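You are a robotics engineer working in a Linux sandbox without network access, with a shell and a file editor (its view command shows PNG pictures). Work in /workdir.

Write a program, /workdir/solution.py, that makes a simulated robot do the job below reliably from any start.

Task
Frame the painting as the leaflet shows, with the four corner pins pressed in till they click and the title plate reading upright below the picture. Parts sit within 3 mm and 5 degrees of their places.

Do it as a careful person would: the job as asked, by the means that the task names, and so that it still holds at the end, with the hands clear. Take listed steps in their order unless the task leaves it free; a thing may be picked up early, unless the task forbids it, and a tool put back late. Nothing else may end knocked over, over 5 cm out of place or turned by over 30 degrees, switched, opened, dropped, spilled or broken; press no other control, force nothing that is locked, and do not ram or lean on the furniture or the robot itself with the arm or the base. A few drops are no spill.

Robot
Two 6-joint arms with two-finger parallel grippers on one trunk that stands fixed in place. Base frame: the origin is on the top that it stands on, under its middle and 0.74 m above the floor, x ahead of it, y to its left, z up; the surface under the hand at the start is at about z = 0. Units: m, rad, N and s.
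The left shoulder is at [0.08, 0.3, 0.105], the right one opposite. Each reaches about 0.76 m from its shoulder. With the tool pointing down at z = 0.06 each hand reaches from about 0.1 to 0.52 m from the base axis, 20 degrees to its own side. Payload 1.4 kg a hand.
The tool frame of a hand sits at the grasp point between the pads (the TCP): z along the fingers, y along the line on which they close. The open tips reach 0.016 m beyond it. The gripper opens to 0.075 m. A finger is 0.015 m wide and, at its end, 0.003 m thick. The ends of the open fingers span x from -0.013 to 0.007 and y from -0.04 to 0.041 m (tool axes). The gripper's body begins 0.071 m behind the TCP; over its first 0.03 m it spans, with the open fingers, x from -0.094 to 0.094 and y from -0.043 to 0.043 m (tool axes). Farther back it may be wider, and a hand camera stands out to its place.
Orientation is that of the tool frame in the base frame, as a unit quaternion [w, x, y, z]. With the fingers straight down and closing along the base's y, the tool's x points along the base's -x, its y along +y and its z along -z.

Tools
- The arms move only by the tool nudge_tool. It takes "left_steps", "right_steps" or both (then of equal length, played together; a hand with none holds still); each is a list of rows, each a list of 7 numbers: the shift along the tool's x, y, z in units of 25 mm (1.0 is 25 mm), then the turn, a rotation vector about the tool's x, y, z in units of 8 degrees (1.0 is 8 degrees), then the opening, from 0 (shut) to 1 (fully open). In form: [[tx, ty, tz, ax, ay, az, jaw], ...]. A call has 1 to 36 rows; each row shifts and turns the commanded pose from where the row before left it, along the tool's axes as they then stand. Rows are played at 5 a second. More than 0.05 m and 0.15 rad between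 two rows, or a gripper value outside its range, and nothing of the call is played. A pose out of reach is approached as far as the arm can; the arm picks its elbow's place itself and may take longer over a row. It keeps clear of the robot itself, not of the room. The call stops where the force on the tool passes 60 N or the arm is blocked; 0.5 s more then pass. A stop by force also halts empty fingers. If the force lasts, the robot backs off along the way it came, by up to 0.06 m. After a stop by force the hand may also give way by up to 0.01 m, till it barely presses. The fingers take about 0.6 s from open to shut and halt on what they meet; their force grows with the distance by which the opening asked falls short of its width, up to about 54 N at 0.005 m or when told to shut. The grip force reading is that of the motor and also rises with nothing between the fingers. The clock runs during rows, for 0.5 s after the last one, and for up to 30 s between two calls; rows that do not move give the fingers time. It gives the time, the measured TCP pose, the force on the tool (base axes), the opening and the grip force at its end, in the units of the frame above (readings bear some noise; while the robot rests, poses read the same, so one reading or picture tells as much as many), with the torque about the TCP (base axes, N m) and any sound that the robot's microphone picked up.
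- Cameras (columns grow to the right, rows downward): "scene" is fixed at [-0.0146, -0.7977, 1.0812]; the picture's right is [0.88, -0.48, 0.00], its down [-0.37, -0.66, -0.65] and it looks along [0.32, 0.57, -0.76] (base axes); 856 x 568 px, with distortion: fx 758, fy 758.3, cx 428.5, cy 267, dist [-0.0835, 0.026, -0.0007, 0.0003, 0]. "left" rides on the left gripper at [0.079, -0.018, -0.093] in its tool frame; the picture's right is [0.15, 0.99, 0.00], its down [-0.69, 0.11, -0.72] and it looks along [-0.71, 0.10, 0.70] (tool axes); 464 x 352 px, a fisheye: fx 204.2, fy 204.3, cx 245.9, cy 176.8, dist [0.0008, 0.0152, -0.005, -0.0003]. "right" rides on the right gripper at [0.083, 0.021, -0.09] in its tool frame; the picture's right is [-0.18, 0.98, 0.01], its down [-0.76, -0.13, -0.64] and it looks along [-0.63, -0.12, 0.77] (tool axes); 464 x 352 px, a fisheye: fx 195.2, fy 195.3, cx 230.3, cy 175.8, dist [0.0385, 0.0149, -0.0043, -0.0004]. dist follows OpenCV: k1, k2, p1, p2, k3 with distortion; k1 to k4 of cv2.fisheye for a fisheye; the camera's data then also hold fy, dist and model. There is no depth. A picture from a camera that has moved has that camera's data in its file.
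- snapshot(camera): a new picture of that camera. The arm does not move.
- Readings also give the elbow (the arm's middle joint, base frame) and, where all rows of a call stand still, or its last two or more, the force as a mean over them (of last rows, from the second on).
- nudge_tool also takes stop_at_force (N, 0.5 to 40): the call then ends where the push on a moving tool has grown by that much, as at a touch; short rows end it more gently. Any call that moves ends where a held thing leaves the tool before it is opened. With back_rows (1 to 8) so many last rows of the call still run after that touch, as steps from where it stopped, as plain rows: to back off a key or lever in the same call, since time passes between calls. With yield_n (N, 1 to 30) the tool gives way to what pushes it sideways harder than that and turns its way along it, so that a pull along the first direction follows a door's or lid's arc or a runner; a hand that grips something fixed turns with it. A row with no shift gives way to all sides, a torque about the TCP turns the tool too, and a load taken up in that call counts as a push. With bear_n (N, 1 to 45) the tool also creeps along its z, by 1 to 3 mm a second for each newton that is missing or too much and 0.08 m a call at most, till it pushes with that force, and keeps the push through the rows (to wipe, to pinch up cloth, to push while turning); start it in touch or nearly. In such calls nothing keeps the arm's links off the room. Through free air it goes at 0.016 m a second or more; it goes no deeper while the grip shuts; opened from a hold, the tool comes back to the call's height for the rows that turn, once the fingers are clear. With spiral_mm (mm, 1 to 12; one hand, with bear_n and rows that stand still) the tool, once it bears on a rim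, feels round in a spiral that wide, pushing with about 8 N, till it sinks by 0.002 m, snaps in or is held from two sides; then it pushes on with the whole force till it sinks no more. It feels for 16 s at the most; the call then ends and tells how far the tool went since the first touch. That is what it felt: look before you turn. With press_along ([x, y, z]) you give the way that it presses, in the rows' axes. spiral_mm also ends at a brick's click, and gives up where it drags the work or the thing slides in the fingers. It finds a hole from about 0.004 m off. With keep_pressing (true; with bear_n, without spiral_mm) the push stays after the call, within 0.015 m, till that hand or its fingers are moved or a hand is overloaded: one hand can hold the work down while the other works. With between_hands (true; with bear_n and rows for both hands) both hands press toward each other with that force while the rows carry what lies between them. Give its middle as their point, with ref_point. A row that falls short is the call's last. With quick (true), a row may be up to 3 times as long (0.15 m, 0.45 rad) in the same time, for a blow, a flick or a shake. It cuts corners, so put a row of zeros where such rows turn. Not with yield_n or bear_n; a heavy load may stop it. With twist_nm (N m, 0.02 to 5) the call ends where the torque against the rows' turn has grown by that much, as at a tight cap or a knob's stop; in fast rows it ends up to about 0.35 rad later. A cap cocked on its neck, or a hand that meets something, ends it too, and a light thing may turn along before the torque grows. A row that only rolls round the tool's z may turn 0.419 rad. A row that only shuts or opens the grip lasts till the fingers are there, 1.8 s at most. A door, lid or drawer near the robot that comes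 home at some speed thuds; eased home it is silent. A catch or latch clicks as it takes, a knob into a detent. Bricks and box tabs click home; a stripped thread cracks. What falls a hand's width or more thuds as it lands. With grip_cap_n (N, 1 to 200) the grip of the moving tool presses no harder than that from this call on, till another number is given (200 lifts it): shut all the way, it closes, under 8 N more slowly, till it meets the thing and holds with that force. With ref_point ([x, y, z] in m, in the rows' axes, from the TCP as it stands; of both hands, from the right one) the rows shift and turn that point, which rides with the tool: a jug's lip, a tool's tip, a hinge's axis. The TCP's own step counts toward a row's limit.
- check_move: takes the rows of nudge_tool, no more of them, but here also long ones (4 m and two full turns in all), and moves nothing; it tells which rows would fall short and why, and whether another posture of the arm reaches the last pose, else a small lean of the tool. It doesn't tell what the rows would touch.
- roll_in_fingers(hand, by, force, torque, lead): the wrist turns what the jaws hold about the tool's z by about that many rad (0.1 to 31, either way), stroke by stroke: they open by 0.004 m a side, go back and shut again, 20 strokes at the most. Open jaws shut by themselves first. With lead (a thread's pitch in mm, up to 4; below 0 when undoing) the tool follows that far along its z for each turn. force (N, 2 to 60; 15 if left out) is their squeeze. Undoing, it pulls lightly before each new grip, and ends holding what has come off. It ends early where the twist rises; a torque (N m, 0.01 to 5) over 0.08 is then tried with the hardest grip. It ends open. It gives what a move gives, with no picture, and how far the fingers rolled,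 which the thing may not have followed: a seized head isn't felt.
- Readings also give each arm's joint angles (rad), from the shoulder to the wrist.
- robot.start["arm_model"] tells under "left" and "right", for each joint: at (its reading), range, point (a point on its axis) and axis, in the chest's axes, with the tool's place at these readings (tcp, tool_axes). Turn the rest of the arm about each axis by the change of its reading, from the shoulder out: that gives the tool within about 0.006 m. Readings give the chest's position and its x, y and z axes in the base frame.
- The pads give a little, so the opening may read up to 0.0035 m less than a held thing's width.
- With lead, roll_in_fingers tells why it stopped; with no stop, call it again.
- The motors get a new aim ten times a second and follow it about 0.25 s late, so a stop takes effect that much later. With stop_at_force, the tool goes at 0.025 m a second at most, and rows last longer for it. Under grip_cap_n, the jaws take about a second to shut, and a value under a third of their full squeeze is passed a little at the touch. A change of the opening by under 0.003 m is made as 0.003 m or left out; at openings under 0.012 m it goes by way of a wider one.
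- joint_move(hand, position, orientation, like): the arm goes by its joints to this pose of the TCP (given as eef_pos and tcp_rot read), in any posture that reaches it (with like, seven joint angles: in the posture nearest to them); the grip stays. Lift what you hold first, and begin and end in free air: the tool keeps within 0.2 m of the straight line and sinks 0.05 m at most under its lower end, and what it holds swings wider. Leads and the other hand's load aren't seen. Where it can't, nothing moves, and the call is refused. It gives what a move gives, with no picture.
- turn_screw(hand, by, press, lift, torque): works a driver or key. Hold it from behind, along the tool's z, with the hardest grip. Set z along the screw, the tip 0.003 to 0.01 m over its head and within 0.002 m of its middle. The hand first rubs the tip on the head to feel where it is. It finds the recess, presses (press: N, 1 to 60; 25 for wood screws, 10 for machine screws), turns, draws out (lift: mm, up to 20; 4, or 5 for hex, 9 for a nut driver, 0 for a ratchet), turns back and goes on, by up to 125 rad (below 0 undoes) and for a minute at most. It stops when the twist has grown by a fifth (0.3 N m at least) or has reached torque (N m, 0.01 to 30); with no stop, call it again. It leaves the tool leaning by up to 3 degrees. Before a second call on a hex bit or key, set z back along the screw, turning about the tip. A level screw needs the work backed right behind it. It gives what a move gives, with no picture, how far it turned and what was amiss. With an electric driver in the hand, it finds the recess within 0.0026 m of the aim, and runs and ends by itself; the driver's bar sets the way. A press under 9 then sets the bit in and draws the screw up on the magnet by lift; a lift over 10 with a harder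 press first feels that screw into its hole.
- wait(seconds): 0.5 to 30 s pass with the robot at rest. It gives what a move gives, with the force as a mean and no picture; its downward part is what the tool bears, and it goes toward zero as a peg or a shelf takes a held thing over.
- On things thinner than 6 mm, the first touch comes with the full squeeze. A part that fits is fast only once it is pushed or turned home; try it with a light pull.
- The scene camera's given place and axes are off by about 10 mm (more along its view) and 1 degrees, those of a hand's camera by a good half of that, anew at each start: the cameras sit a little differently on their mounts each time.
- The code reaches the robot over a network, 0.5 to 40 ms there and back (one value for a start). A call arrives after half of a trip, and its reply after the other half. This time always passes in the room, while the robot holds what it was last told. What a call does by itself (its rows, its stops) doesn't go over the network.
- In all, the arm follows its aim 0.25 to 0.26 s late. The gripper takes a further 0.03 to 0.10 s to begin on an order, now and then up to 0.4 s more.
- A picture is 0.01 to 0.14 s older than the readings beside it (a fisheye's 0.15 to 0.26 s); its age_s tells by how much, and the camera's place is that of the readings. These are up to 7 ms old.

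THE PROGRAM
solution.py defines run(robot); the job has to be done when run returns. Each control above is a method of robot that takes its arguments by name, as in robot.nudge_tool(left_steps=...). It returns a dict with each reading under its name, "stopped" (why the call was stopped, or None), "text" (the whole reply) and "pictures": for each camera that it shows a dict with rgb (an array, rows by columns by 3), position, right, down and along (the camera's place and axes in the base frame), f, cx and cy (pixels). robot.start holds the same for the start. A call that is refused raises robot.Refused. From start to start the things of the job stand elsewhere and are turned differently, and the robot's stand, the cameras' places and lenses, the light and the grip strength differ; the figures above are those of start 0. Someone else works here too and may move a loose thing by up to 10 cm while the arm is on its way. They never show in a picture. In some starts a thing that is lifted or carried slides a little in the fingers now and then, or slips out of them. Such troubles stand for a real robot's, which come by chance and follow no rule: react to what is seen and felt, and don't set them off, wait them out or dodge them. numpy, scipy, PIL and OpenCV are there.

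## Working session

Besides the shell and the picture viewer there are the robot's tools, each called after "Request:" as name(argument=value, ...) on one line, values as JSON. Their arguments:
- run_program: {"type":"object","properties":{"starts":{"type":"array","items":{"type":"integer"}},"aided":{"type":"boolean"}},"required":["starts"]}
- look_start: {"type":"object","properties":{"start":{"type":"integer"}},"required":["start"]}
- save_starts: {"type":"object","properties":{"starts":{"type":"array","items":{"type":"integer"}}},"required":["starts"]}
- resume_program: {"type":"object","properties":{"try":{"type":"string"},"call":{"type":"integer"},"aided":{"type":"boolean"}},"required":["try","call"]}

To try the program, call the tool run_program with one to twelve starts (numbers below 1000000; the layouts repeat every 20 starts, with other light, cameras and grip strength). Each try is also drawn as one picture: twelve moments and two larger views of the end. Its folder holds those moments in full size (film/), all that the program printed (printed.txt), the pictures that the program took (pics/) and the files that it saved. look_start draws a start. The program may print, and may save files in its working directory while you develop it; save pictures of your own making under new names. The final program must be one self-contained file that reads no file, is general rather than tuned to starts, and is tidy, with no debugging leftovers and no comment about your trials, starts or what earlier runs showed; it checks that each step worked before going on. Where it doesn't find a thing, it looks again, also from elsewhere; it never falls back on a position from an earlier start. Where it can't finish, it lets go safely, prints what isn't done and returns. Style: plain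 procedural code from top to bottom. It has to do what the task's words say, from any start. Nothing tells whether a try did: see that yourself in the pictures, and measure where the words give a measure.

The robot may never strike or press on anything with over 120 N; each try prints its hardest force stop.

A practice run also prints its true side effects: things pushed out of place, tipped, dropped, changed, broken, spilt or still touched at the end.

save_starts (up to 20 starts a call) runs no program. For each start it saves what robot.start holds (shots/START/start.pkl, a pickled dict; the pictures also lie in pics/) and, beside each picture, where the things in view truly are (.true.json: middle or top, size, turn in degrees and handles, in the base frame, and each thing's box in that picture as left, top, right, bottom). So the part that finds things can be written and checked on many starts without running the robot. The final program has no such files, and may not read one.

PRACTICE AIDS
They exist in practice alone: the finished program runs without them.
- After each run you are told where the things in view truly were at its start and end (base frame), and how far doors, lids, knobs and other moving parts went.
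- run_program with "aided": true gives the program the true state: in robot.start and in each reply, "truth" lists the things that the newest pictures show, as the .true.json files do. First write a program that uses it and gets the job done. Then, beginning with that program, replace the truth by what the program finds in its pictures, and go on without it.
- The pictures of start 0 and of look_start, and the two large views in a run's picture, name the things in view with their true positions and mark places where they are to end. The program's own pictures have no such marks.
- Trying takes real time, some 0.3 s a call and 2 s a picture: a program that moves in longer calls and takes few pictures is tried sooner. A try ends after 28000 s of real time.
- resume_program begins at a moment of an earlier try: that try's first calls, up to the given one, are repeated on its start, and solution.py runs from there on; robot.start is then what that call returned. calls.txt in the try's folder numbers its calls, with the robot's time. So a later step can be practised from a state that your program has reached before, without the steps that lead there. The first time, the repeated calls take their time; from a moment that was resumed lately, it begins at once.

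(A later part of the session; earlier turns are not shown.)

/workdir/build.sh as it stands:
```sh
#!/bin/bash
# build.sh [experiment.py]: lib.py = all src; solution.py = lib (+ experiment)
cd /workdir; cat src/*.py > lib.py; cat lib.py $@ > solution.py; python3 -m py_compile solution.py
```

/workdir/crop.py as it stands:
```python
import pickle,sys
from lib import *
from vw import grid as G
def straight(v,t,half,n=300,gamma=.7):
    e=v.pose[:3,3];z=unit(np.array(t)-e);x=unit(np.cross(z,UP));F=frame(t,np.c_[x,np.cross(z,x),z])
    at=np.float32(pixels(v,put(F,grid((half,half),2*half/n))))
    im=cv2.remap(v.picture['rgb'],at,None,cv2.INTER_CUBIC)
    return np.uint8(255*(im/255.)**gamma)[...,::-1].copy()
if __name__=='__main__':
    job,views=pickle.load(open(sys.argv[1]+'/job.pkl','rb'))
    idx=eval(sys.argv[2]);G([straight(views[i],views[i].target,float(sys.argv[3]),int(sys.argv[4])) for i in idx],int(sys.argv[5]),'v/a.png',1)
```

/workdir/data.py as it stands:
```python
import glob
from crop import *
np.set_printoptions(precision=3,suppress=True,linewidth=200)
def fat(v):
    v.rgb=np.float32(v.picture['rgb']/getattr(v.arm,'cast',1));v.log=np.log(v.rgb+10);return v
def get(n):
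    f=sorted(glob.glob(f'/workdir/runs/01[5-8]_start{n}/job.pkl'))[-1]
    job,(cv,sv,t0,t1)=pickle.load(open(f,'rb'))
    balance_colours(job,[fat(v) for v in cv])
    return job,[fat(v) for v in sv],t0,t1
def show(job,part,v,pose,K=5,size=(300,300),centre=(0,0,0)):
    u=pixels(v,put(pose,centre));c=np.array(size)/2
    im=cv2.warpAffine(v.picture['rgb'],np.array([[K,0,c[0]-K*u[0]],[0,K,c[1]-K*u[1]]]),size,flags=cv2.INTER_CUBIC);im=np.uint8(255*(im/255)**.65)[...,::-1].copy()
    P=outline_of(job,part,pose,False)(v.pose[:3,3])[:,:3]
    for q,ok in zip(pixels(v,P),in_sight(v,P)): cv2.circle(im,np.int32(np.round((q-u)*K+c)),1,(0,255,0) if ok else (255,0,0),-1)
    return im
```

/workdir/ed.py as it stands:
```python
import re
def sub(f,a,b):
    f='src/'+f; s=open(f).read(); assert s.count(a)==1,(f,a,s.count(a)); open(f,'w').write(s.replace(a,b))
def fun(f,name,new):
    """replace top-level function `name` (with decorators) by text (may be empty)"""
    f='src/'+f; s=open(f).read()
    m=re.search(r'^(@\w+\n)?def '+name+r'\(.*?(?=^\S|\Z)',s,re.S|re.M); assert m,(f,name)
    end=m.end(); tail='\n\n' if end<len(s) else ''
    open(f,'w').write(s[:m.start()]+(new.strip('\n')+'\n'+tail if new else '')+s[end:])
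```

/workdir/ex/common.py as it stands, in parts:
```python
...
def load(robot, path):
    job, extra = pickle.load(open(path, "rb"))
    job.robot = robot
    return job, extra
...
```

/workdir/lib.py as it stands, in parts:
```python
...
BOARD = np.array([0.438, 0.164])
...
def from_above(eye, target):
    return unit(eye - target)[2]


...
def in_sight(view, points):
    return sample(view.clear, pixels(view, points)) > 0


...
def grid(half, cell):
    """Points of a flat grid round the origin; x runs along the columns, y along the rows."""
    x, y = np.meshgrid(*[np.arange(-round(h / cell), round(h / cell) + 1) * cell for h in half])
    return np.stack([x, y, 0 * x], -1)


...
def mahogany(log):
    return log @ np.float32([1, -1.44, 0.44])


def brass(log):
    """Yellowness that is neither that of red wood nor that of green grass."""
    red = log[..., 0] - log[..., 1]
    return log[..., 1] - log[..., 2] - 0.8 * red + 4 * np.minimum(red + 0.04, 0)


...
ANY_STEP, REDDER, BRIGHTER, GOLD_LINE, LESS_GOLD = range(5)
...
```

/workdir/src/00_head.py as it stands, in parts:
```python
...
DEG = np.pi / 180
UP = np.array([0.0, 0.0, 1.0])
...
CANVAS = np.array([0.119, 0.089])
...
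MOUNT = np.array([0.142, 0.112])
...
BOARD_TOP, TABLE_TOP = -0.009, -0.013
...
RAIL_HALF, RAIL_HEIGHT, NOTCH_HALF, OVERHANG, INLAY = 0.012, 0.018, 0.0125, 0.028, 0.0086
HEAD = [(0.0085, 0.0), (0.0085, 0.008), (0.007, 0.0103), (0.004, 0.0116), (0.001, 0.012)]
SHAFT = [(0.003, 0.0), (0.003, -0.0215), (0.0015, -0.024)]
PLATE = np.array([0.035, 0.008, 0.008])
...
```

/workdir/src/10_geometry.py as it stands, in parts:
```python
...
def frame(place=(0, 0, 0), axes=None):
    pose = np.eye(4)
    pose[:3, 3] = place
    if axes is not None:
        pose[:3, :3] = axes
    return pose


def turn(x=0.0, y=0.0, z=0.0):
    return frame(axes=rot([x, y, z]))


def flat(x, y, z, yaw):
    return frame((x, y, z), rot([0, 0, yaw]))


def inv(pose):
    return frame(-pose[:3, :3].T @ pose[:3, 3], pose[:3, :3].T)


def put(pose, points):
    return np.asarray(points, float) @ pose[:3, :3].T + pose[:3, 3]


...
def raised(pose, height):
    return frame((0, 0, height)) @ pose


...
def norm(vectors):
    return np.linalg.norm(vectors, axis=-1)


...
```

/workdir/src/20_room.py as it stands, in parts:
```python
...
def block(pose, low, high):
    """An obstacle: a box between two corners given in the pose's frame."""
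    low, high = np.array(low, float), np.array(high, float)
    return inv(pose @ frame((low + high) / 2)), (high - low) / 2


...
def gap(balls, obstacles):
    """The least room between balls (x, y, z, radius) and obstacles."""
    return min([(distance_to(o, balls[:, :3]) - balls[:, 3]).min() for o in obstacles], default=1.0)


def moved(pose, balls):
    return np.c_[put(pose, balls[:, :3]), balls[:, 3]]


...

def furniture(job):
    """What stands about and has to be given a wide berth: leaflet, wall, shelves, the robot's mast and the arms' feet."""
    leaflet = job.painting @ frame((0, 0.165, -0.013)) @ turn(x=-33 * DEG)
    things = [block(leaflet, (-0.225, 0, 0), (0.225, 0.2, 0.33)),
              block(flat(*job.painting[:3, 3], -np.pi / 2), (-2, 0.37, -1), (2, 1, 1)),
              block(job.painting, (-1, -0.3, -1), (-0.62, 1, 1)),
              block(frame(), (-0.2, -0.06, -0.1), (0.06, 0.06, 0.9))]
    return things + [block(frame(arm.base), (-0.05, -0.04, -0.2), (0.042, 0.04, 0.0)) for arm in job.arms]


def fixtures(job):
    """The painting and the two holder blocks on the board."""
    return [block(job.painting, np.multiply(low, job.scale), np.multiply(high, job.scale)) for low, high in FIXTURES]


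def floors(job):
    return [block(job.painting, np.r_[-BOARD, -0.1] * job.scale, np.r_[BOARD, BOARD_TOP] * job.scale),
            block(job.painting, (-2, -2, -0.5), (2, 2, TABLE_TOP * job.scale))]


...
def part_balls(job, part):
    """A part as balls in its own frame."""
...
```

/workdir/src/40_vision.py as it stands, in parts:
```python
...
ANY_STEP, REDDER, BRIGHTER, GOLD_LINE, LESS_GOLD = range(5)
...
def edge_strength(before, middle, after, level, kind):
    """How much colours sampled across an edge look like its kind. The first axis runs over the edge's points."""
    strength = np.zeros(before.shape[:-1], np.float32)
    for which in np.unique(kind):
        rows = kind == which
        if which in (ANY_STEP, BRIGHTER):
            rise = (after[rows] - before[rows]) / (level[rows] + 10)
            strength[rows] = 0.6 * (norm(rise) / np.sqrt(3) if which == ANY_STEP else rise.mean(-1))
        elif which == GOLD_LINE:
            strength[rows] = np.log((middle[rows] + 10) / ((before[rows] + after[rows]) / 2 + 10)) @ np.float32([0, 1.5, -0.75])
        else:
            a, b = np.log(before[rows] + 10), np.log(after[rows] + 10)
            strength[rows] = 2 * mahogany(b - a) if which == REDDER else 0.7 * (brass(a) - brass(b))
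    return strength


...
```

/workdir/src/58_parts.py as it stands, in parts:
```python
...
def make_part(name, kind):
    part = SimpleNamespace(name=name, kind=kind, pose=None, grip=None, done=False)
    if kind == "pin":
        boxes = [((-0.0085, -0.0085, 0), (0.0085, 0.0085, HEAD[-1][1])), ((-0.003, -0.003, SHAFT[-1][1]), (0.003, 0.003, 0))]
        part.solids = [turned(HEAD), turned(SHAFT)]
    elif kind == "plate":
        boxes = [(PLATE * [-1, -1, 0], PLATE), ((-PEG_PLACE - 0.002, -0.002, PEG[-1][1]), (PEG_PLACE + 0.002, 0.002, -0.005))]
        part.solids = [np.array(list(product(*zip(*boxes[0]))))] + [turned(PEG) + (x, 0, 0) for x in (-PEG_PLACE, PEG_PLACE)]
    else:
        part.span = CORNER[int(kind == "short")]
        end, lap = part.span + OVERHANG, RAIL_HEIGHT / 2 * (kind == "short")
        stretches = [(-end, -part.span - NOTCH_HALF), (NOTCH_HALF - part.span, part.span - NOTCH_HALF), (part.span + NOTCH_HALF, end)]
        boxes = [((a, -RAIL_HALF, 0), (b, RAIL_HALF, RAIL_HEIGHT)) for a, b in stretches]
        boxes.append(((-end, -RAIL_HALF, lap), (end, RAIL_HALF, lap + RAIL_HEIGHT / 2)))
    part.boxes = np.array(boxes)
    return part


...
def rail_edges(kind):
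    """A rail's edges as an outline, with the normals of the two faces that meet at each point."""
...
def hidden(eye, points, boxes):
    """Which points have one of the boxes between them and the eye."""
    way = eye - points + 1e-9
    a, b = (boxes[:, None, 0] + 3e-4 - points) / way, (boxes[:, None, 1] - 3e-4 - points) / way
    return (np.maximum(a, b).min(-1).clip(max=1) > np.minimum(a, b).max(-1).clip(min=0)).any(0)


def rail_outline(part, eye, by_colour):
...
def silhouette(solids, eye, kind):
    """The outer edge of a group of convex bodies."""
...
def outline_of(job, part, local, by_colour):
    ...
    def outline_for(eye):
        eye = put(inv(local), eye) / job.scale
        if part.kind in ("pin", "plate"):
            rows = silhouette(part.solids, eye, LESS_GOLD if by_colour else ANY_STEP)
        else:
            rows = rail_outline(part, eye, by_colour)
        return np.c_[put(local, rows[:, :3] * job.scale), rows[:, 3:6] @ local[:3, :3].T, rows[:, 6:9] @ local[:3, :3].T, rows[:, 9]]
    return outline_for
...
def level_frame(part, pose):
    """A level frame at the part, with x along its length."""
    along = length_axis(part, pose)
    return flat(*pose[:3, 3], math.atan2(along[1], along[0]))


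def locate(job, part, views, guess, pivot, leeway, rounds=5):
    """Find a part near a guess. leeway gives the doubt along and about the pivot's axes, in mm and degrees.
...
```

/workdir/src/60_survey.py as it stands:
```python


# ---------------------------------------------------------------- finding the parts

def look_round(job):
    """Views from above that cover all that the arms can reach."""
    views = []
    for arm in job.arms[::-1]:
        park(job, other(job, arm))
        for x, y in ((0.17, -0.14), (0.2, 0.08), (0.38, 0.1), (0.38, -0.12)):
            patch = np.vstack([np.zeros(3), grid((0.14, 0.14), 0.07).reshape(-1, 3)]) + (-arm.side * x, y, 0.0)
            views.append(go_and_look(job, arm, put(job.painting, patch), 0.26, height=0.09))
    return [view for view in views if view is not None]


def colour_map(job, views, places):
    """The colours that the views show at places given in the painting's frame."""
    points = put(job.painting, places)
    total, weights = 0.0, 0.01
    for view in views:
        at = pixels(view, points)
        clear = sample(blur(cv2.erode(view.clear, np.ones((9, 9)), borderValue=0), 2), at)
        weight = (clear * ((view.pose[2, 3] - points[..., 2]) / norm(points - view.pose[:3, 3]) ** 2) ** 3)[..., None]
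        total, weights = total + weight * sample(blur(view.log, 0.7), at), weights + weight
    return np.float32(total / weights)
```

```bash
cd /workdir && head -c 600 shots/0/pics/000_scene.true.json; python3 - <<'E'
from data import *
for n in (0,1,2,3,6,9,12,15,20):
    job,sv,T,t1=get(n)
    b=[t for t in T if 'board' in t['name']][0];l=[t for t in T if 'leaflet' in t['name']]
    if l: l=l[0];print(n,round(b['size'][0]/.876,3),l['size'],l.get('tilt'),np.round(np.hypot(*(np.array(l['centre'])-b['centre'])[:2]),3),np.round(np.array(l['foot_top_z'])-b['foot_top_z'][0],3))
job,views=pickle.load(open('runs/012_start2/job.pkl','rb'))
G([straight(views[0],(.2375,-.348,.011),.022,400),straight(views[0],(.2225,-.387,.011),.022,400),straight(views[6],(.318,.34,.011),.04,400)],3,'v/a.png',1)
E
```

```text
{"time_s": 0.0, "things": [{"name": "drilled frame rail", "centre": [0.42, 0.071, 0.024], "size": [0.304, 0.023, 0.017], "yaw": 4.0, "tilt": 0, "foot_top_z": [0.016, 0.033], "box": [347, 195, 492, 273]}, {"name": "long frame rail", "centre": [0.326, 0.29, 0.012], "size": [0.304, 0.023, 0.017], "yaw": 3.0, "tilt": 0, "foot_top_z": [0.004, 0.021], "box": [258, 151, 399, 219]}, {"name": "short frame rail", "centre": [0.409, -0.163, 0.012], "size": [0.247, 0.023, 0.017], "yaw": -178.0, "tilt": 0, "foot_top_z": [0.004, 0.021], "box": [415, 308, 505, 367]}, {"name": "short frame rail", "centre": [0.0 0.952 [0.417, 0.191, 0.263] 0 0.272 [0.    0.263]
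1 0.939 [0.391, 0.18, 0.247] 0 0.263 [0.    0.247]
2 0.93 [0.389, 0.178, 0.245] 0 0.27 [0.    0.245]
3 0.933 [0.395, 0.181, 0.249] 0 0.263 [0.    0.249]
6 0.967 [0.404, 0.185, 0.255] 0 0.264 [0.    0.255]
9 0.987 [0.406, 0.186, 0.256] 0 0.263 [0.    0.257]
12 0.968 [0.398, 0.183, 0.252] 0 0.264 [0.    0.252]
20 0.952 [0.417, 0.191, 0.263] 0 0.269 [0.    0.263]
```

View /workdir/v/a.png

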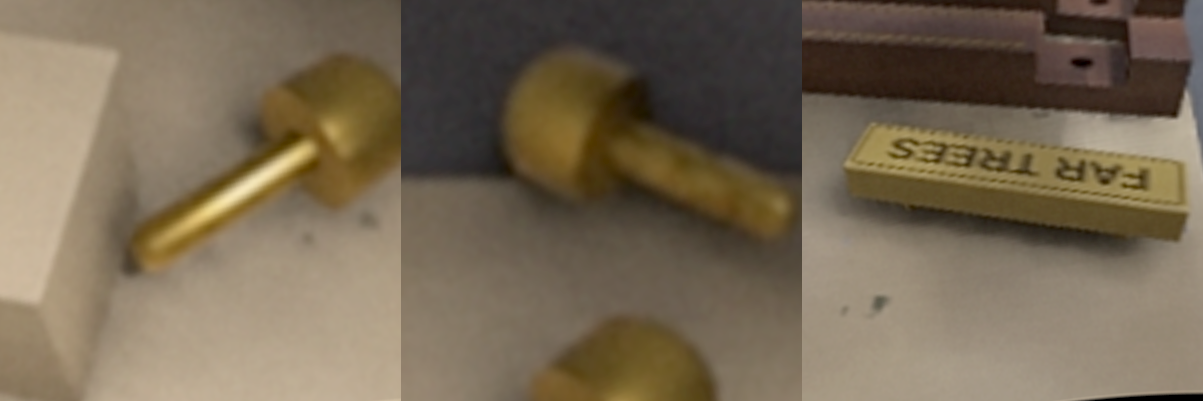

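```bash
cd /workdir && python3 - <<'E'
from ed import *
sub('00_head.py','''HEAD = [(0.0085, 0.0), (0.0085, 0.008), (0.007, 0.0103), (0.004, 0.0116), (0.001, 0.012)]
SHAFT = [(0.003, 0.0), (0.003, -0.0215), (0.0015, -0.024)]''','''HEAD = [(0.0085, 0.0), (0.0085, 0.008), (0.007, 0.0105), (0.004, 0.0123), (0.001, 0.013)]
SHAFT = [(0.003, 0.0), (0.003, -0.0215), (0.0015, -0.023)]''')
sub('20_room.py','''    leaflet = job.painting @ frame((0, 0.165, -0.013)) @ turn(x=-33 * DEG)
    things = [block(leaflet, (-0.225, 0, 0), (0.225, 0.2, 0.33)),
''','''    things = [leaflet(job),
''')
sub('20_room.py','''def furniture(job):''','''def leaflet(job):
    return block(job.painting @ frame((0, 0.17, TABLE_TOP)) @ turn(x=-35 * DEG), (-0.211, 0, 0), (0.211, 0.025, 0.33))


def furniture(job):''')
sub('58_parts.py','''    part.boxes = np.array(boxes)
''','''    part.boxes, part.is_rail = np.array(boxes), kind not in ("pin", "plate")
    part.points = rail_edges(kind)[:, :3] if part.is_rail else np.vstack(part.solids)
    part.middle = (part.points.min(0) + part.points.max(0)) / 2 if kind != "pin" else UP * 0.004
''')
sub('58_parts.py','''        if part.kind in ("pin", "plate"):
            rows = silhouette(part.solids, eye, LESS_GOLD if by_colour else ANY_STEP)
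        else:
            rows = rail_outline(part, eye, by_colour)
''','''        if part.is_rail:
            rows = rail_outline(part, eye, by_colour)
        else:
            rows = silhouette(part.solids, eye, LESS_GOLD if by_colour else ANY_STEP)
''')
sub('58_parts.py','return flat(*pose[:3, 3], math.atan2(along[1], along[0]))','return flat(*put(pose, part.middle), math.atan2(along[1], along[0]))')
E
cat >> src/60_survey.py <<'E'


def likeness_map(job, views, part, places):
    """How much each place has the part's colour, leaving out the leaflet, the mount and parts that are known."""
    colours = colour_map(job, views, places)
    likeness = mahogany(colours) / 0.12 if part.is_rail else brass(colours) / 0.3
    mount = (np.abs(places[..., :2]) < MOUNT * job.scale + 0.003).all(-1)
    if part.is_rail:
        likeness[mount] -= np.percentile(likeness[mount & (np.abs(places[..., :2]) > CANVAS * job.scale).any(-1)], 40)
    points = put(job.painting, places)
    for known in job.parts:
        if known.pose is not None and known.grip is None and known is not part and (part.is_rail or not known.is_rail):
            balls = moved(known.pose, part_balls(job, known))
            likeness[(cdist(points[..., :2].reshape(-1, 2), balls[:, :2]) < balls[:, 3] + 0.006).any(1).reshape(mount.shape)] = 0
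    return np.tanh(np.maximum(likeness, 0))


def sightings(job, views, part, count):
    """The level frames at which the views most look like the part."""
    cell = 0.003
    places = grid((0.66, 0.39), cell)
    likeness = likeness_map(job, views, part, places)
    half = part.points.max(0)[:2] * job.scale
    angles = np.arange(0, 180, dict(pin=180, plate=10).get(part.kind, 3)) * DEG
    responses = []
    for angle in angles:
        outside = (np.abs(put(turn(z=-angle), grid([half[0] + 0.015] * 2, cell))[..., :2]) - half).max(-1)
        inner, ring = outside < 0, (outside > 0.003) & (outside < 0.013)
        responses.append(cv2.filter2D(likeness, -1, inner / inner.sum() - ring / ring.sum()))
    best, angle = np.max(responses, axis=0), angles[np.argmax(responses, axis=0)]
    found = []
    while len(found) < count and best.max() > 0.1:
        peak = np.unravel_index(best.argmax(), best.shape)
        found.append(flat(*places[peak], angle[peak]))
        best[(np.abs(put(inv(found[-1]), places)[..., :2]) < half * 1.3 + 0.005).all(-1)] = 0
    return [job.painting @ level for level in found]


def lying(job, part, level, roll):
    """The part's pose when it lies along a level frame, rolled by an angle, on whatever is there."""
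    pose = level @ turn(x=roll) @ turn(y=np.pi / 2 * (part.kind == "pin")) @ frame(-part.middle * job.scale)
    pose, points = raised(pose, 0.04), np.c_[part.points * job.scale, np.zeros(len(part.points))]
    things = floors(job) + fixtures(job)[:2]
    for _ in range(8):
        pose = raised(pose, -gap(moved(pose, points), things))
    return pose


def best_views(views, part, pose, count):
    points = put(pose, part.points)
    worth = [in_sight(view, points).mean() ** 2 * from_above(view.pose[:3, 3], pose[:3, 3]) / norm((view.pose - pose)[:3, 3]) for view in views]
    return [views[i] for i in np.argsort(worth)[::-1][:count] if worth[i] > 0.3 * max(worth)]


def identify(job, views, part, level):
    """Try the ways in which the part could lie at a level frame. Returns the best pose and its score."""
    if part.kind == "pin":
        guesses = [(lying(job, part, level @ turn(z=angle * DEG), 0.0), 1.0) for angle in range(0, 360, 45)]
        leeway = (4, 4, 4, 0.1, 8, 20)
    elif part.kind == "plate":
        guesses = [(lying(job, part, level, roll * DEG), 1.0) for roll in (0, 45, -45, 90, -90, 180)]
        leeway = (4, 4, 3, 12, 4, 6)
    else:
        guesses = [(lying(job, part, level, roll * DEG), 1.0 if roll == 0 else 0.85) for roll in (0, 90, -90, 180)]
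        leeway = (8, 4, 3, 2, 1.5, 2)
    views = best_views(views, part, guesses[0][0], 3)
    fits = [locate(job, part, views, guess, level_frame(part, guess), leeway, 6) + (trust,) for guess, trust in guesses]
    return max(fits, key=lambda fitted: fitted[1] * fitted[2])[:2]
E
python3 - <<'E'
from ed import *
sub('60_survey.py','''        weight = (clear''','''        clear *= ~hidden(put(card, view.pose[:3, 3]), put(card, points).reshape(-1, 3), np.array([[-half, half]])).reshape(clear.shape)
        weight = (clear''')
sub('60_survey.py','''    points = put(job.painting, places)
    total, weights = 0.0, 0.01''','''    points, (card, half) = put(job.painting, places), leaflet(job)
    total, weights = 0.0, 0.01''')
E
./build.sh && cat > t21.py <<'E'
from data import *
import sys,time
for n in map(int,sys.argv[1:]):
    job,sv,t0,t1=get(n);t=time.time();out=f'{n}:'
    job.parts=[make_part(k,k) for k in 'long long short short plate pin pin pin pin'.split()]
    for p in job.parts:
        R=[identify(job,sv,p,l) for l in sightings(job,sv,p,2)]
        if not R: out+=f'\n  {p.kind} none';continue
        p.pose,sc=max(R,key=lambda r:r[1])
        c=put(p.pose,(p.points.min(0)+p.points.max(0))/2*job.scale)
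        T=[t for t in t1+t0 if p.kind in t['name'].replace('drilled','long')];tt=min(T,key=lambda t:norm(c-t['centre']))
        e=(c-tt['centre'])*1e3;tilt=np.arccos(p.pose[2,2])/DEG
        bad=norm(e-[2,0,1.5])>5 or abs(min(tilt,180-tilt)-min(tt['tilt'],180-tt['tilt']))>12 or sc<.45
        out+=f" [{p.kind} {[round(float(r[1]),2) for r in R]} e{e.round(0)} tilt {tilt:.0f}/{tt['tilt']}]" if bad or p.kind=='plate' else f' {p.kind[:2]}{sc:.2f}'+(f'({min(r[1] for r in R):.2f})' if p in job.parts[1:4:2]+job.parts[-1:] and len(R)>1 else '')
    print(out,f'{time.time()-t:.0f}s',flush=True)
    pickle.dump(job.parts,open(f'v/parts{n}.pkl','wb'))
E
sed -i 's/if p in job.parts\[1:4:2\]+job.parts\[-1:\]/if any(p is q for q in job.parts[1:4:2]+job.parts[-1:])/' t21.py
export OMP_NUM_THREADS=1 OPENBLAS_NUM_THREADS=1; python3 t21.py $(seq 0 10) > v/o1 2>&1 & python3 t21.py $(seq 11 20) > v/o2 2>&1; wait; cat v/o1 v/o2
```

```text
0: [long [0.48, 0.62] e[ 1. -0. -4.] tilt 1/0] [long [0.49, 0.58] e[-161. -320.  -12.] tilt 177/0] sh0.62 [short [0.5, 0.2] e[ 48. 236.  10.] tilt 1/0] [plate [0.91, 0.7] e[-3. -0.  1.] tilt 69/90] pi0.74 [pin [0.65, 0.88] e[-3.  1. -0.] tilt 87/90] [pin [0.54, 0.69] e[-4. -3.  2.] tilt 91/90] [pin [0.57, 0.69] e[-274.  240.   -4.] tilt 92/90] 12s
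1: [long [0.51, 0.5] e[-2. -3.  3.] tilt 176/0] [long [0.5, 0.64] e[-115. -663.    1.] tilt 176/0] sh0.68 [short [0.6, 0.34] e[-86. 512.  -2.] tilt 179/0] [plate [0.73, 0.41] e[-2.  2. 10.] tilt 171/5] pi0.92 pi0.92 pi0.90 pi0.80(0.30) 10s
2: lo0.63 [long [0.63, 0.52] e[ 4.  1. -9.] tilt 2/0] [short [0.62, 0.3] e[ 0. -5.  1.] tilt 3/0] sh0.56(0.31) [plate [0.61, 0.27] e[1. 2. 6.] tilt 172/0] [pin [0.7, 0.81] e[-3. -2.  1.] tilt 93/90] [pin [0.71, 0.87] e[-1. -4.  5.] tilt 93/90] [pin [0.7, 0.65] e[-3. -3.  3.] tilt 96/90] [pin [0.58, 0.18] e[ 0. -6. -2.] tilt 84/90] 13s
3: [long [0.51, 0.47] e[ 202. -622.   -0.] tilt 82/0] [long [0.47, 0.47] e[  48. -419.    0.] tilt 178/0] [short [0.35, 0.26] e[ 22. 425.   1.] tilt 3/0] [short [0.27, 0.31] e[282. 797.  -2.] tilt 89/0] [plate [0.71, 0.42] e[1. 5. 1.] tilt 8/0] pi0.83 pi0.84 pi0.90 pi0.83(0.38) 12s
4: lo0.72 [long [0.54, 0.59] e[ 228. -493.    1.] tilt 178/0] [short [0.56, 0.59] e[-3. -0.  1.] tilt 1/0] [short [0.58, 0.36] e[-12. 433.  -1.] tilt 176/0] [plate [0.88, 0.45] e[1. 4. 2.] tilt 10/0] pi0.88 pi0.91 [pin [0.69, 0.93] e[-3. -2. -1.] tilt 87/90] [pin [0.68, 0.44] e[-5. -3.  4.] tilt 99/90] 14s
5: lo0.58 lo0.50(0.41) [short [0.66, 0.53] e[-2. -4.  2.] tilt 1/0] [short [0.53, 0.35] e[ 1. -3. -6.] tilt 4/0] [plate [0.73, 0.41] e[-1.  4. -2.] tilt 123/0] [pin [0.91, 0.92] e[-3. -4.  3.] tilt 89/90] [pin [0.9, 0.94] e[-4. -3.  1.] tilt 87/90] [pin [0.91, 0.71] e[-3. -3. -1.] tilt 90/90] [pin [0.72, 0.5] e[-1. -4.  0.] tilt 93/90] 13s
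6: [long [0.39, 0.4] e[-3.  2. -0.] tilt 96/0] [long [0.37, 0.44] e[ 95. 287.   0.] tilt 90/0] [short [0.11, 0.42] e[ 11. 558.  -3.] tilt 178/0] sh0.56(0.10) [plate [0.65, 0.33] e[-3.  2.  8.] tilt 171/0] [pin [0.82, 0.76] e[-0. -2. -3.] tilt 87/90] pi0.87 [pin [0.76, 0.8] e[-6. -1. 10.] tilt 100/90] pi0.77(0.35) 14s
7: lo0.61 lo0.60(0.51) sh0.64 sh0.62(0.28) [plate [0.88, 0.54] e[-4.  4.  7.] tilt 44/0] pi0.91 pi0.87 [pin [0.84, 0.89] e[ 1. -3. -4.] tilt 88/90] pi0.85(0.84) 13s
8: lo0.46 [long [0.1, 0.29] e[278. 277.  -1.] tilt 178/0] sh0.48 sh0.52(0.10) [plate [0.53, 0.31] e[  3.   5. -11.] tilt 43/0] pi0.88 [pin [0.81, 0.86] e[-0. -9. -4.] tilt 77/90] pi0.81 pi0.51(0.20) 14s
9: [long [0.49, 0.54] e[-1.  4. -2.] tilt 175/0] [long [0.49, 0.33] e[  68. -497.    1.] tilt 179/0] sh0.47 [short [0.3, 0.14] e[ 52. 438.  -0.] tilt 176/0] [plate [0.73, 0.46] e[-1.  1.  4.] tilt 11/6] pi0.83 pi0.73 pi0.87 pi0.72(0.47) 15s
10: [long [0.55, 0.44] e[2. 5. 3.] tilt 86/0] [long [0.35, 0.41] e[  22. -430.    2.] tilt 94/0] sh0.70 [short [0.35, 0.24] e[ 33. 506.  -4.] tilt 2/0] [plate [0.35, 0.68] e[2. 2. 3.] tilt 175/0] [pin [0.86, 0.51] e[-3. -5. -2.] tilt 89/90] pi0.75 pi0.91 [pin [0.52, 0.43] e[-190.  675.    5.] tilt 88/90] 13s
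11: lo0.67 lo0.65(0.61) sh0.70 [short [0.68, 0.23] e[-3. -1. -4.] tilt 2/0] [plate [0.72, 0.47] e[-1.  4. 13.] tilt 170/0] [pin [0.81, 0.81] e[ 2. -6.  1.] tilt 87/90] [pin [0.81, 0.63] e[ 1. -6.  3.] tilt 87/90] [pin [0.61, 0.72] e[-2. -2. -5.] tilt 87/90] [pin [0.62, 0.28] e[ 2. -3. -3.] tilt 83/90] 12s
12: [long [0.66, 0.59] e[ 1.  1. -4.] tilt 2/0] lo0.74(0.52) sh0.64 sh0.64(0.17) [plate [0.93, 0.59] e[1. 1. 2.] tilt 24/0] pi0.94 [pin [0.93, 0.94] e[-3. -3.  5.] tilt 87/90] [pin [0.93, 0.92] e[ 1. -6.  6.] tilt 90/90] pi0.91(0.72) 11s
13: [long [0.22, 0.41] e[ 0.  3. -5.] tilt 2/0] [long [0.22, 0.38] e[-0.  4. -3.] tilt 0/0] [short [0.21, 0.32] e[290. 627.  -6.] tilt 82/0] [short [0.13, 0.19] e[418. 728. -10.] tilt 178/0] [plate [0.64, 0.31] e[-0.  1.  7.] tilt 175/0] [pin [0.76, 0.79] e[ 1. -6.  0.] tilt 79/90] [pin [0.78, 0.91] e[ 0. -5. -2.] tilt 82/90] [pin [0.76, 0.93] e[ 2. -5.  4.] tilt 88/90] [pin [0.77, 0.63] e[ 3. -7. -2.] tilt 92/90] 13s
14: [long [0.38, 0.47] e[ 109. -500.    1.] tilt 176/0] [long [0.39, 0.39] e[ 2.  1. -3.] tilt 1/0] [short [0.37, 0.37] e[ -1. 402.  -5.] tilt 176/0] [short [0.37, 0.58] e[-188.  803.   -1.] tilt 90/0] [plate [0.63, 0.47] e[ 4. -2. -5.] tilt 19/0] pi0.71 pi0.60 pi0.56 pi0.74(0.42) 14s
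15: [long [0.66, 0.56] e[ 0. -1.  3.] tilt 83/0] [long [0.55, 0.58] e[ 5.  3. -2.] tilt 87/0] sh0.58 [short [0.32, 0.27] e[192. 274.  -7.] tilt 87/0] [plate [0.55, 0.41] e[4. 4. 2.] tilt 22/0] pi0.95 [pin [0.77, 0.93] e[ 5. -3. -5.] tilt 95/90] pi0.77 [pin [0.72, 0.43] e[-4. -2. -4.] tilt 90/90] 13s
16: lo0.56 lo0.51(0.36) [short [0.57, 0.63] e[ 2. -4. -3.] tilt 5/0] sh0.57(0.25) [plate [0.54, 0.28] e[1. 2. 8.] tilt 173/8] [pin [0.83, 0.78] e[ 1. -4. -1.] tilt 92/90] pi0.79 [pin [0.79, 0.9] e[ 6. -9.  0.] tilt 96/90] [pin [0.76, 0.28] e[ 7. -3. -5.] tilt 92/90] 15s
17: lo0.66 lo0.59(0.54) sh0.74 sh0.70(0.36) [plate [0.8, 0.32] e[2. 4. 9.] tilt 169/0] pi0.90 pi0.89 pi0.88 pi0.88(0.54) 15s
18: [long [0.47, 0.47] e[ -31. -501.   -7.] tilt 179/0] lo0.46(0.37) [short [0.51, 0.35] e[-3. -3. -8.] tilt 1/0] [short [0.35, 0.25] e[169. 500.  -2.] tilt 1/0] [plate [0.7, 0.45] e[-3.  3. -1.] tilt 121/0] [pin [0.81, 0.85] e[-2. -4. -2.] tilt 94/90] [pin [0.82, 0.81] e[-1. -3. -3.] tilt 90/90] [pin [0.83, 0.71] e[ 4. -3. -9.] tilt 79/90] [pin [0.71, 0.57] e[ 1. -3. -6.] tilt 84/90] 15s
19: [long [0.64, 0.69] e[ 251. -608.    2.] tilt 179/0] lo0.64(0.49) sh0.62 [short [0.56, 0.34] e[-216.  435.   -1.] tilt 2/0] [plate [0.79, 0.51] e[-1.  5.  1.] tilt 50/90] [pin [0.76, 0.87] e[-2. -6. -3.] tilt 86/90] pi0.86 pi0.85 pi0.77(0.35) 13s
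20: [long [0.52, 0.45] e[-259. -188.  -17.] tilt 2/1] [long [0.4, 0.39] e[ 4.  4. -4.] tilt 178/0] [short [0.42, 0.23] e[ 1. -3. -1.] tilt 2/0] [short [0.55, 0.21] e[ 51. 131.   7.] tilt 179/0] [plate [0.89, 0.39] e[ -1.  -2. -12.] tilt 20/180] [pin [0.91, 0.68] e[-3. -1.  2.] tilt 98/90] [pin [0.68, 0.86] e[ 4. -3. -6.] tilt 98/90] [pin [0.67, 0.49] e[ 3. -2. -5.] tilt 83/90] [pin [0.6, 0.54] e[-109.  363.   -4.] tilt 95/90] 15s
```

```bash
cd /workdir && cat > t22.py <<'E'
from data import *
import sys
ims=[]
for n in map(int,sys.argv[1:]):
    job,sv,t0,t1=get(n)
    P=grid((.6,.3),.0019);L=colour_map(job,sv,P)
    im=np.uint8(np.clip((np.exp(L)/200)**.7*255,0,255))[::-1,:,::-1].copy()
    cv2.putText(im,str(n),(5,20),0,.7,(255,255,255),2);ims.append(im)
G(ims,2,'v/a.png',1)
E
python3 t22.py 3 6 8 13 14 12
```

```text
(no output)
```

View /workdir/v/a.png

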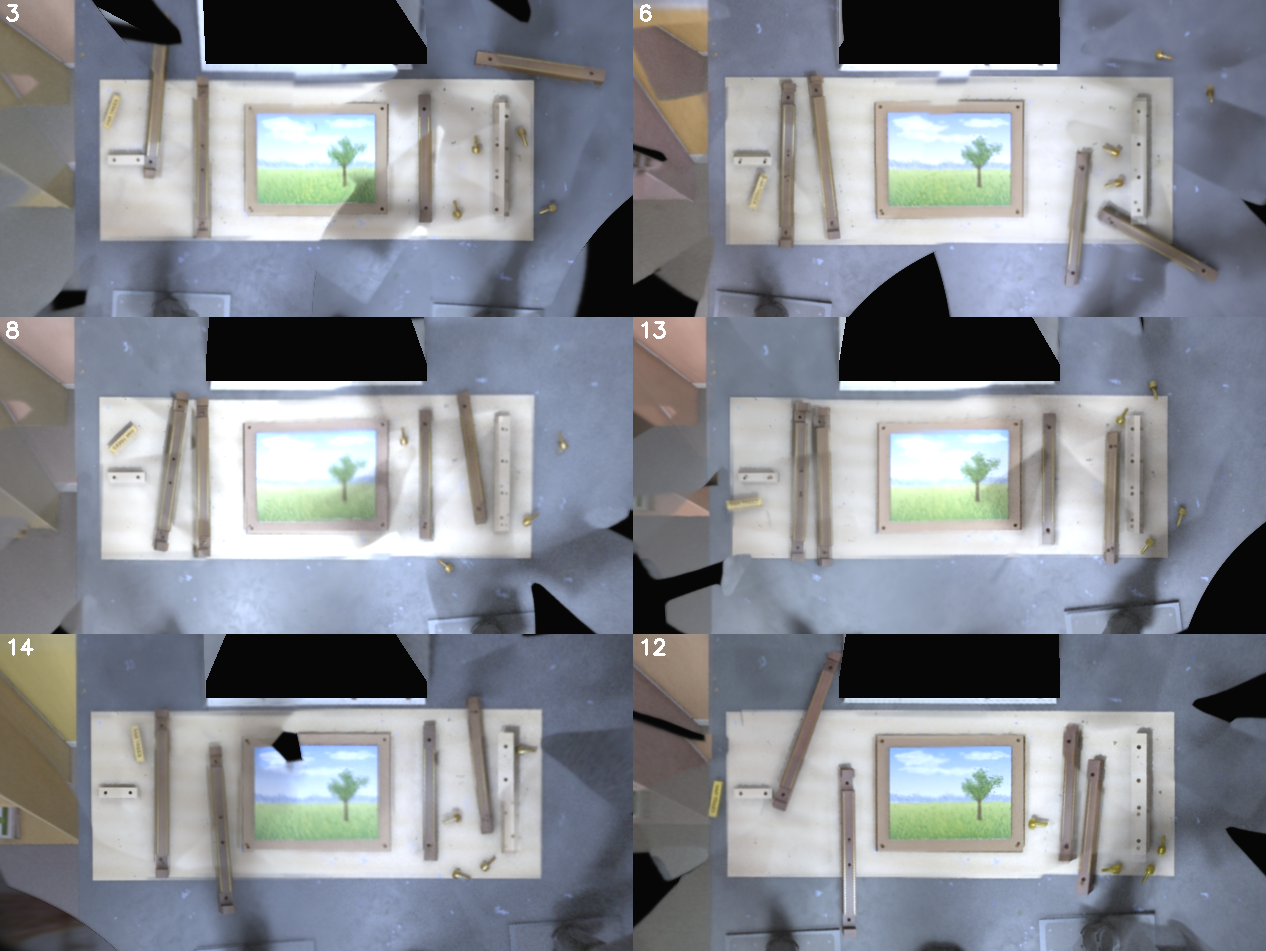

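```bash
cd /workdir && python3 - <<'E'
from ed import *
fun('40_vision.py','mahogany','''
def warmth(log):
    return log @ np.float32([1, -0.7, -0.3])
''')
sub('40_vision.py','2 * mahogany(b - a) if which == REDDER else','1.2 * warmth(b - a) + 0.25 * abs(b - a)[..., 1] if which == WARMER else')
import subprocess;subprocess.run("sed -i 's/REDDER/WARMER/g' src/*.py",shell=True)
fun('60_survey.py','likeness_map','''
def rail_likeness(job, colours, places):
    """Rails are warmer in colour than the table and the canvas, and darker than the board and the mount."""
    on_board, on_painting, on_canvas = ((np.abs(places[..., :2]) < half * job.scale + rim_width).all(-1)
                                        for half, rim_width in ((BOARD, 0.002), (MOUNT, 0.003), (CANVAS, -0.003)))
    warm, light = warmth(colours), colours[..., 1]
    dark = (cv2.morphologyEx(light, cv2.MORPH_CLOSE, np.ones((31, 31))) - light) / 0.6 + warm / 0.3
    dark[on_painting] -= np.percentile(dark[on_painting & ~on_canvas], 40)
    return np.where(on_board & ~on_canvas, dark, (warm - np.median(warm[~on_board & (light > 2)])) / 0.2) * (light > 2)
''')
fun('60_survey.py','sightings','''
def sightings(job, colours, places, part, count):
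    """The level frames at which a colour map most looks like the part."""
    likeness = np.tanh(np.maximum(rail_likeness(job, colours, places) if part.is_rail else brass(colours) / 0.3, 0))
    half = part.points.max(0)[:2] * job.scale
    angles = np.arange(0, 180, dict(pin=180, plate=10).get(part.kind, 3)) * DEG
    responses = []
    for angle in angles:
        over = np.abs(put(turn(z=-angle), grid([half[0] + 0.02] * 2, MAP_CELL))[..., :2]) - half
        inner, ring, ends = over.max(-1) < 0, (over.max(-1) > 0.003) & (over.max(-1) < 0.013), 1 + 3 * (over[..., 0] > -0.015)
        responses.append(cv2.filter2D(likeness, -1, inner * ends / (inner * ends).sum() - ring * ends / (ring * ends).sum()))
    best, angle = np.max(responses, axis=0), angles[np.argmax(responses, axis=0)]
    found = []
    while len(found) < count and best.max() > 0.1:
        peak = np.unravel_index(best.argmax(), best.shape)
        found.append(flat(*places[peak], angle[peak]))
        best[(np.abs(put(inv(found[-1]), places)[..., :2]) < half * 1.2 + 0.004).all(-1)] = 0
    return [job.painting @ level for level in found]
''')
sub('60_survey.py','''finding the parts

''','''finding the parts

MAP_CELL = 0.003


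''')
sub('60_survey.py','''    views = best_views(views, part, guesses[0][0], 3)
    fits = [locate(job, part, views, guess, level_frame(part, guess), leeway, 6) + (trust,) for guess, trust in guesses]
    return max(fits, key=lambda fitted: fitted[1] * fitted[2])[:2]
''','''    best = None, 0.0
    for guess, trust in guesses:
        fits = [locate(job, part, [view], guess, level_frame(part, guess), leeway, 6) for view in best_views(views, part, guess, 2)]
        score = trust * np.mean([score for _, score in fits] or [0])
        if score > best[1]:
            best = fits[0][0], score
    return best


def same_place(job, part, pose, known):
    """Whether a part at this pose would mostly be where a known part is."""
    mine, theirs = moved(pose, part_balls(job, part)), moved(known.pose, part_balls(job, known))
    return (cdist(mine[:, :2], theirs[:, :2]) < theirs[:, 3] + 0.004).any(1) @ mine[:, 3] > 0.4 * mine[:, 3].sum()


def find_parts(job, views):
    """Give the parts whose place is not known the best fitting places in the views."""
    places = grid((0.66, 0.39), MAP_CELL)
    colours = colour_map(job, views, places)
    for kinds, count, enough in ((("long", "short"), 6, 0.4), (("plate",), 3, 0.5), (("pin",), 10, 0.6)):
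        options = []
        for kind in kinds:
            for part in [part for part in job.parts if part.kind == kind and part.pose is None][:1]:
                options += [identify(job, views, part, level) + (kind,) for level in sightings(job, colours, places, part, count)]
        for pose, score, kind in sorted(options, key=lambda option: -option[1]):
            for part in [part for part in job.parts if part.kind == kind and part.pose is None][:1]:
                if score > enough and not any(same_place(job, part, pose, known) for known in job.parts if known.pose is not None):
                    part.pose, part.score = pose, score
''')
sub('60_survey.py','leeway = (4, 4, 4, 0.1, 8, 20)','leeway = (4, 4, 1.5, 0.1, 6, 20)')
sub('60_survey.py','leeway = (4, 4, 3, 12, 4, 6)','leeway = (4, 4, 1.5, 8, 3, 6)')
sub('60_survey.py','leeway = (8, 4, 3, 2, 1.5, 2)','leeway = (6, 4, 2, 1, 1, 2)')
E
./build.sh && cat > t21.py <<'E'
from data import *
import sys,time
for n in map(int,sys.argv[1:]):
    job,sv,t0,t1=get(n);t=time.time();out=f'{n}:'
    job.parts=[make_part(k,k) for k in 'long long long short short short plate plate pin pin pin pin pin'.split()]
    find_parts(job,sv)
    for i,p in enumerate(job.parts):
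        extra=i in (2,5,7,12)
        if p.pose is None: out+='' if extra else f' [{p.kind} NONE]';continue
        if extra: out+=f'({p.score:.2f})';continue
        c=put(p.pose,(p.points.min(0)+p.points.max(0))/2*job.scale);sc=p.score
        T=[t for t in t1+t0 if p.kind in t['name'].replace('drilled','long')];tt=min(T,key=lambda t:norm(c-t['centre']))
        e=(c-tt['centre'])*1e3;tilt=np.arccos(p.pose[2,2])/DEG
        bad=norm(e-[1,0,1])>9 or (abs(tilt-tt['tilt'])>15 and p.kind!='plate')
        out+=f" [{p.kind} {sc:.2f} e{e.round(0)} tilt {tilt:.0f}/{tt['tilt']}]" if bad else f' {p.kind[:2]}{sc*100:.0f}'
    print(out,f'{time.time()-t:.0f}s',flush=True)
    pickle.dump(job.parts,open(f'v/parts{n}.pkl','wb'))
E
cat > par.sh <<'E'
export OMP_NUM_THREADS=1 OPENBLAS_NUM_THREADS=1; python3 $1 $(seq 0 10) > v/o1 2>&1 & python3 $1 $(seq 11 20) > v/o2 2>&1; wait; cat v/o1 v/o2
E
bash par.sh t21.py
```

```text
0: lo84 lo77 sh76 sh73 pl93 pi88 pi80 pi73 [pin NONE] 13s
1: lo76 lo67(0.45) sh86 sh83 pl69 pi90 pi90 pi88 pi80 12s
2: lo80 lo78 sh82 sh72 pl53 pi85 pi81 pi75 [pin NONE] 14s
3: lo74 [long 0.46 e[ 144. -135.    4.] tilt 90/0] sh92 sh84(0.69) pl72 pi84 pi82 pi82 pi79 11s
4: lo84 lo82 sh80 sh77 pl87 pi91 pi88 pi87 pi70 11s
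5: lo76 lo69 sh82 sh81 pl67 pi89 pi89 pi89 pi87 13s
6: lo82 [long 0.76 e[3. 2. 5.] tilt 177/0](0.41) sh87 sh87 pl64 pi87 pi83 pi81 pi79 12s
7: lo87 lo83 sh78 sh77(0.43) pl89(0.64) pi91 pi90 pi86 [pin NONE] 12s
8: lo82 lo72 sh82 sh70 pl61(0.53) pi89 pi88 pi66 [pin NONE] 14s
9: lo76 lo73(0.41) sh80 sh80 pl68 pi85 pi82 pi76 pi74 14s
10: lo69 lo65 sh88 sh83 pl66 pi88 pi86 pi82 [pin NONE] 11s
11: lo74 lo73(0.46) sh74 [short 0.41 e[162. 866.  -1.] tilt 96/0] pl70 pi78 pi77 pi69 pi67 13s
12: lo87 lo82(0.40) sh89 sh82(0.45) pl91(0.58) pi91 pi86 [pin 0.70 e[ 34. 843.   0.] tilt 98/90] [pin NONE] 14s
13: lo81 lo74 sh84 sh81 pl74 pi89 pi89 pi85 pi74 14s
14: lo80 lo79 sh72 sh63 pl58 pi76 pi68 [pin NONE] [pin NONE] 14s
15: lo71 [long 0.71 e[ 6.  5. -0.] tilt 179/0] sh81 sh73 pl65 pi91 pi90 pi83 pi75 14s
16: lo82 lo75 sh75 sh71 pl73(0.60) [pin 0.87 e[ 6. -9.  1.] tilt 91/90] pi87 pi84 pi76 13s
17: lo84 lo75 sh85 sh81 pl79 pi88 pi87 pi86 pi80 13s
18: lo87 lo80 sh83 sh82 pl73 pi87 pi82 pi82 pi82 13s
19: lo84 lo84(0.52) sh82 sh65(0.41) pl82 pi87 pi84 pi83 pi72 14s
20: lo83 [long 0.70 e[ 4. -6. -5.] tilt 179/1] sh87 sh66 pl91 pi90 pi84 pi71 [pin 0.68 e[  2. -14.  -0.] tilt 88/90] 14s
```

```bash
cd /workdir && cat > t23.py <<'E'
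from data import *
import sys
ims=[]
for n,k,c in ((2,'pin',10),(10,'pin',10),(14,'pin',10),(11,'short',6)):
    job,sv,t0,t1=get(n);p=make_part(k,k)
    P=grid((.66,.39),.003);L=colour_map(job,sv,P)
    for l in sightings(job,L,P,p,c):
        pose,sc=identify(job,sv,p,l)
        d=min(norm(l[:2,3]-t['centre'][:2]) for t in t0+t1 if k in t['name'])
        print(f'{sc:.2f}'+'*'*int(d<.02),end=' ')
        if d<.02 and sc<.65:
            for v in best_views(sv,p,pose,2): ims.append(show(job,p,v,pose,6 if k=='pin' else 1,(250,250)))
    print()
im=np.uint8(np.clip(np.tanh(rail_likeness(job,L,P))*255,0,255))[::-1][:250,-250:];ims.append(cv2.cvtColor(im,cv2.COLOR_GRAY2BGR));ims.append(np.uint8(np.clip((np.exp(L)/200)**.7*255,0,255))[::-1,:,::-1][:250,-250:].copy())
G(ims,5,'v/a.png',1)
E
python3 t23.py
```

```text
0.79* 0.81* 0.85* 0.62 0.74* 0.50 0.53 0.48 0.21 0.45 
0.86* 0.35 0.45 0.81* 0.88* 0.58 0.40 0.38 0.50 0.55 
0.49 0.43* 0.52* 0.68* 0.37 0.77* 0.41 0.36 0.37 0.56 
0.74* 0.68 0.65 0.40 0.38 0.31 
```

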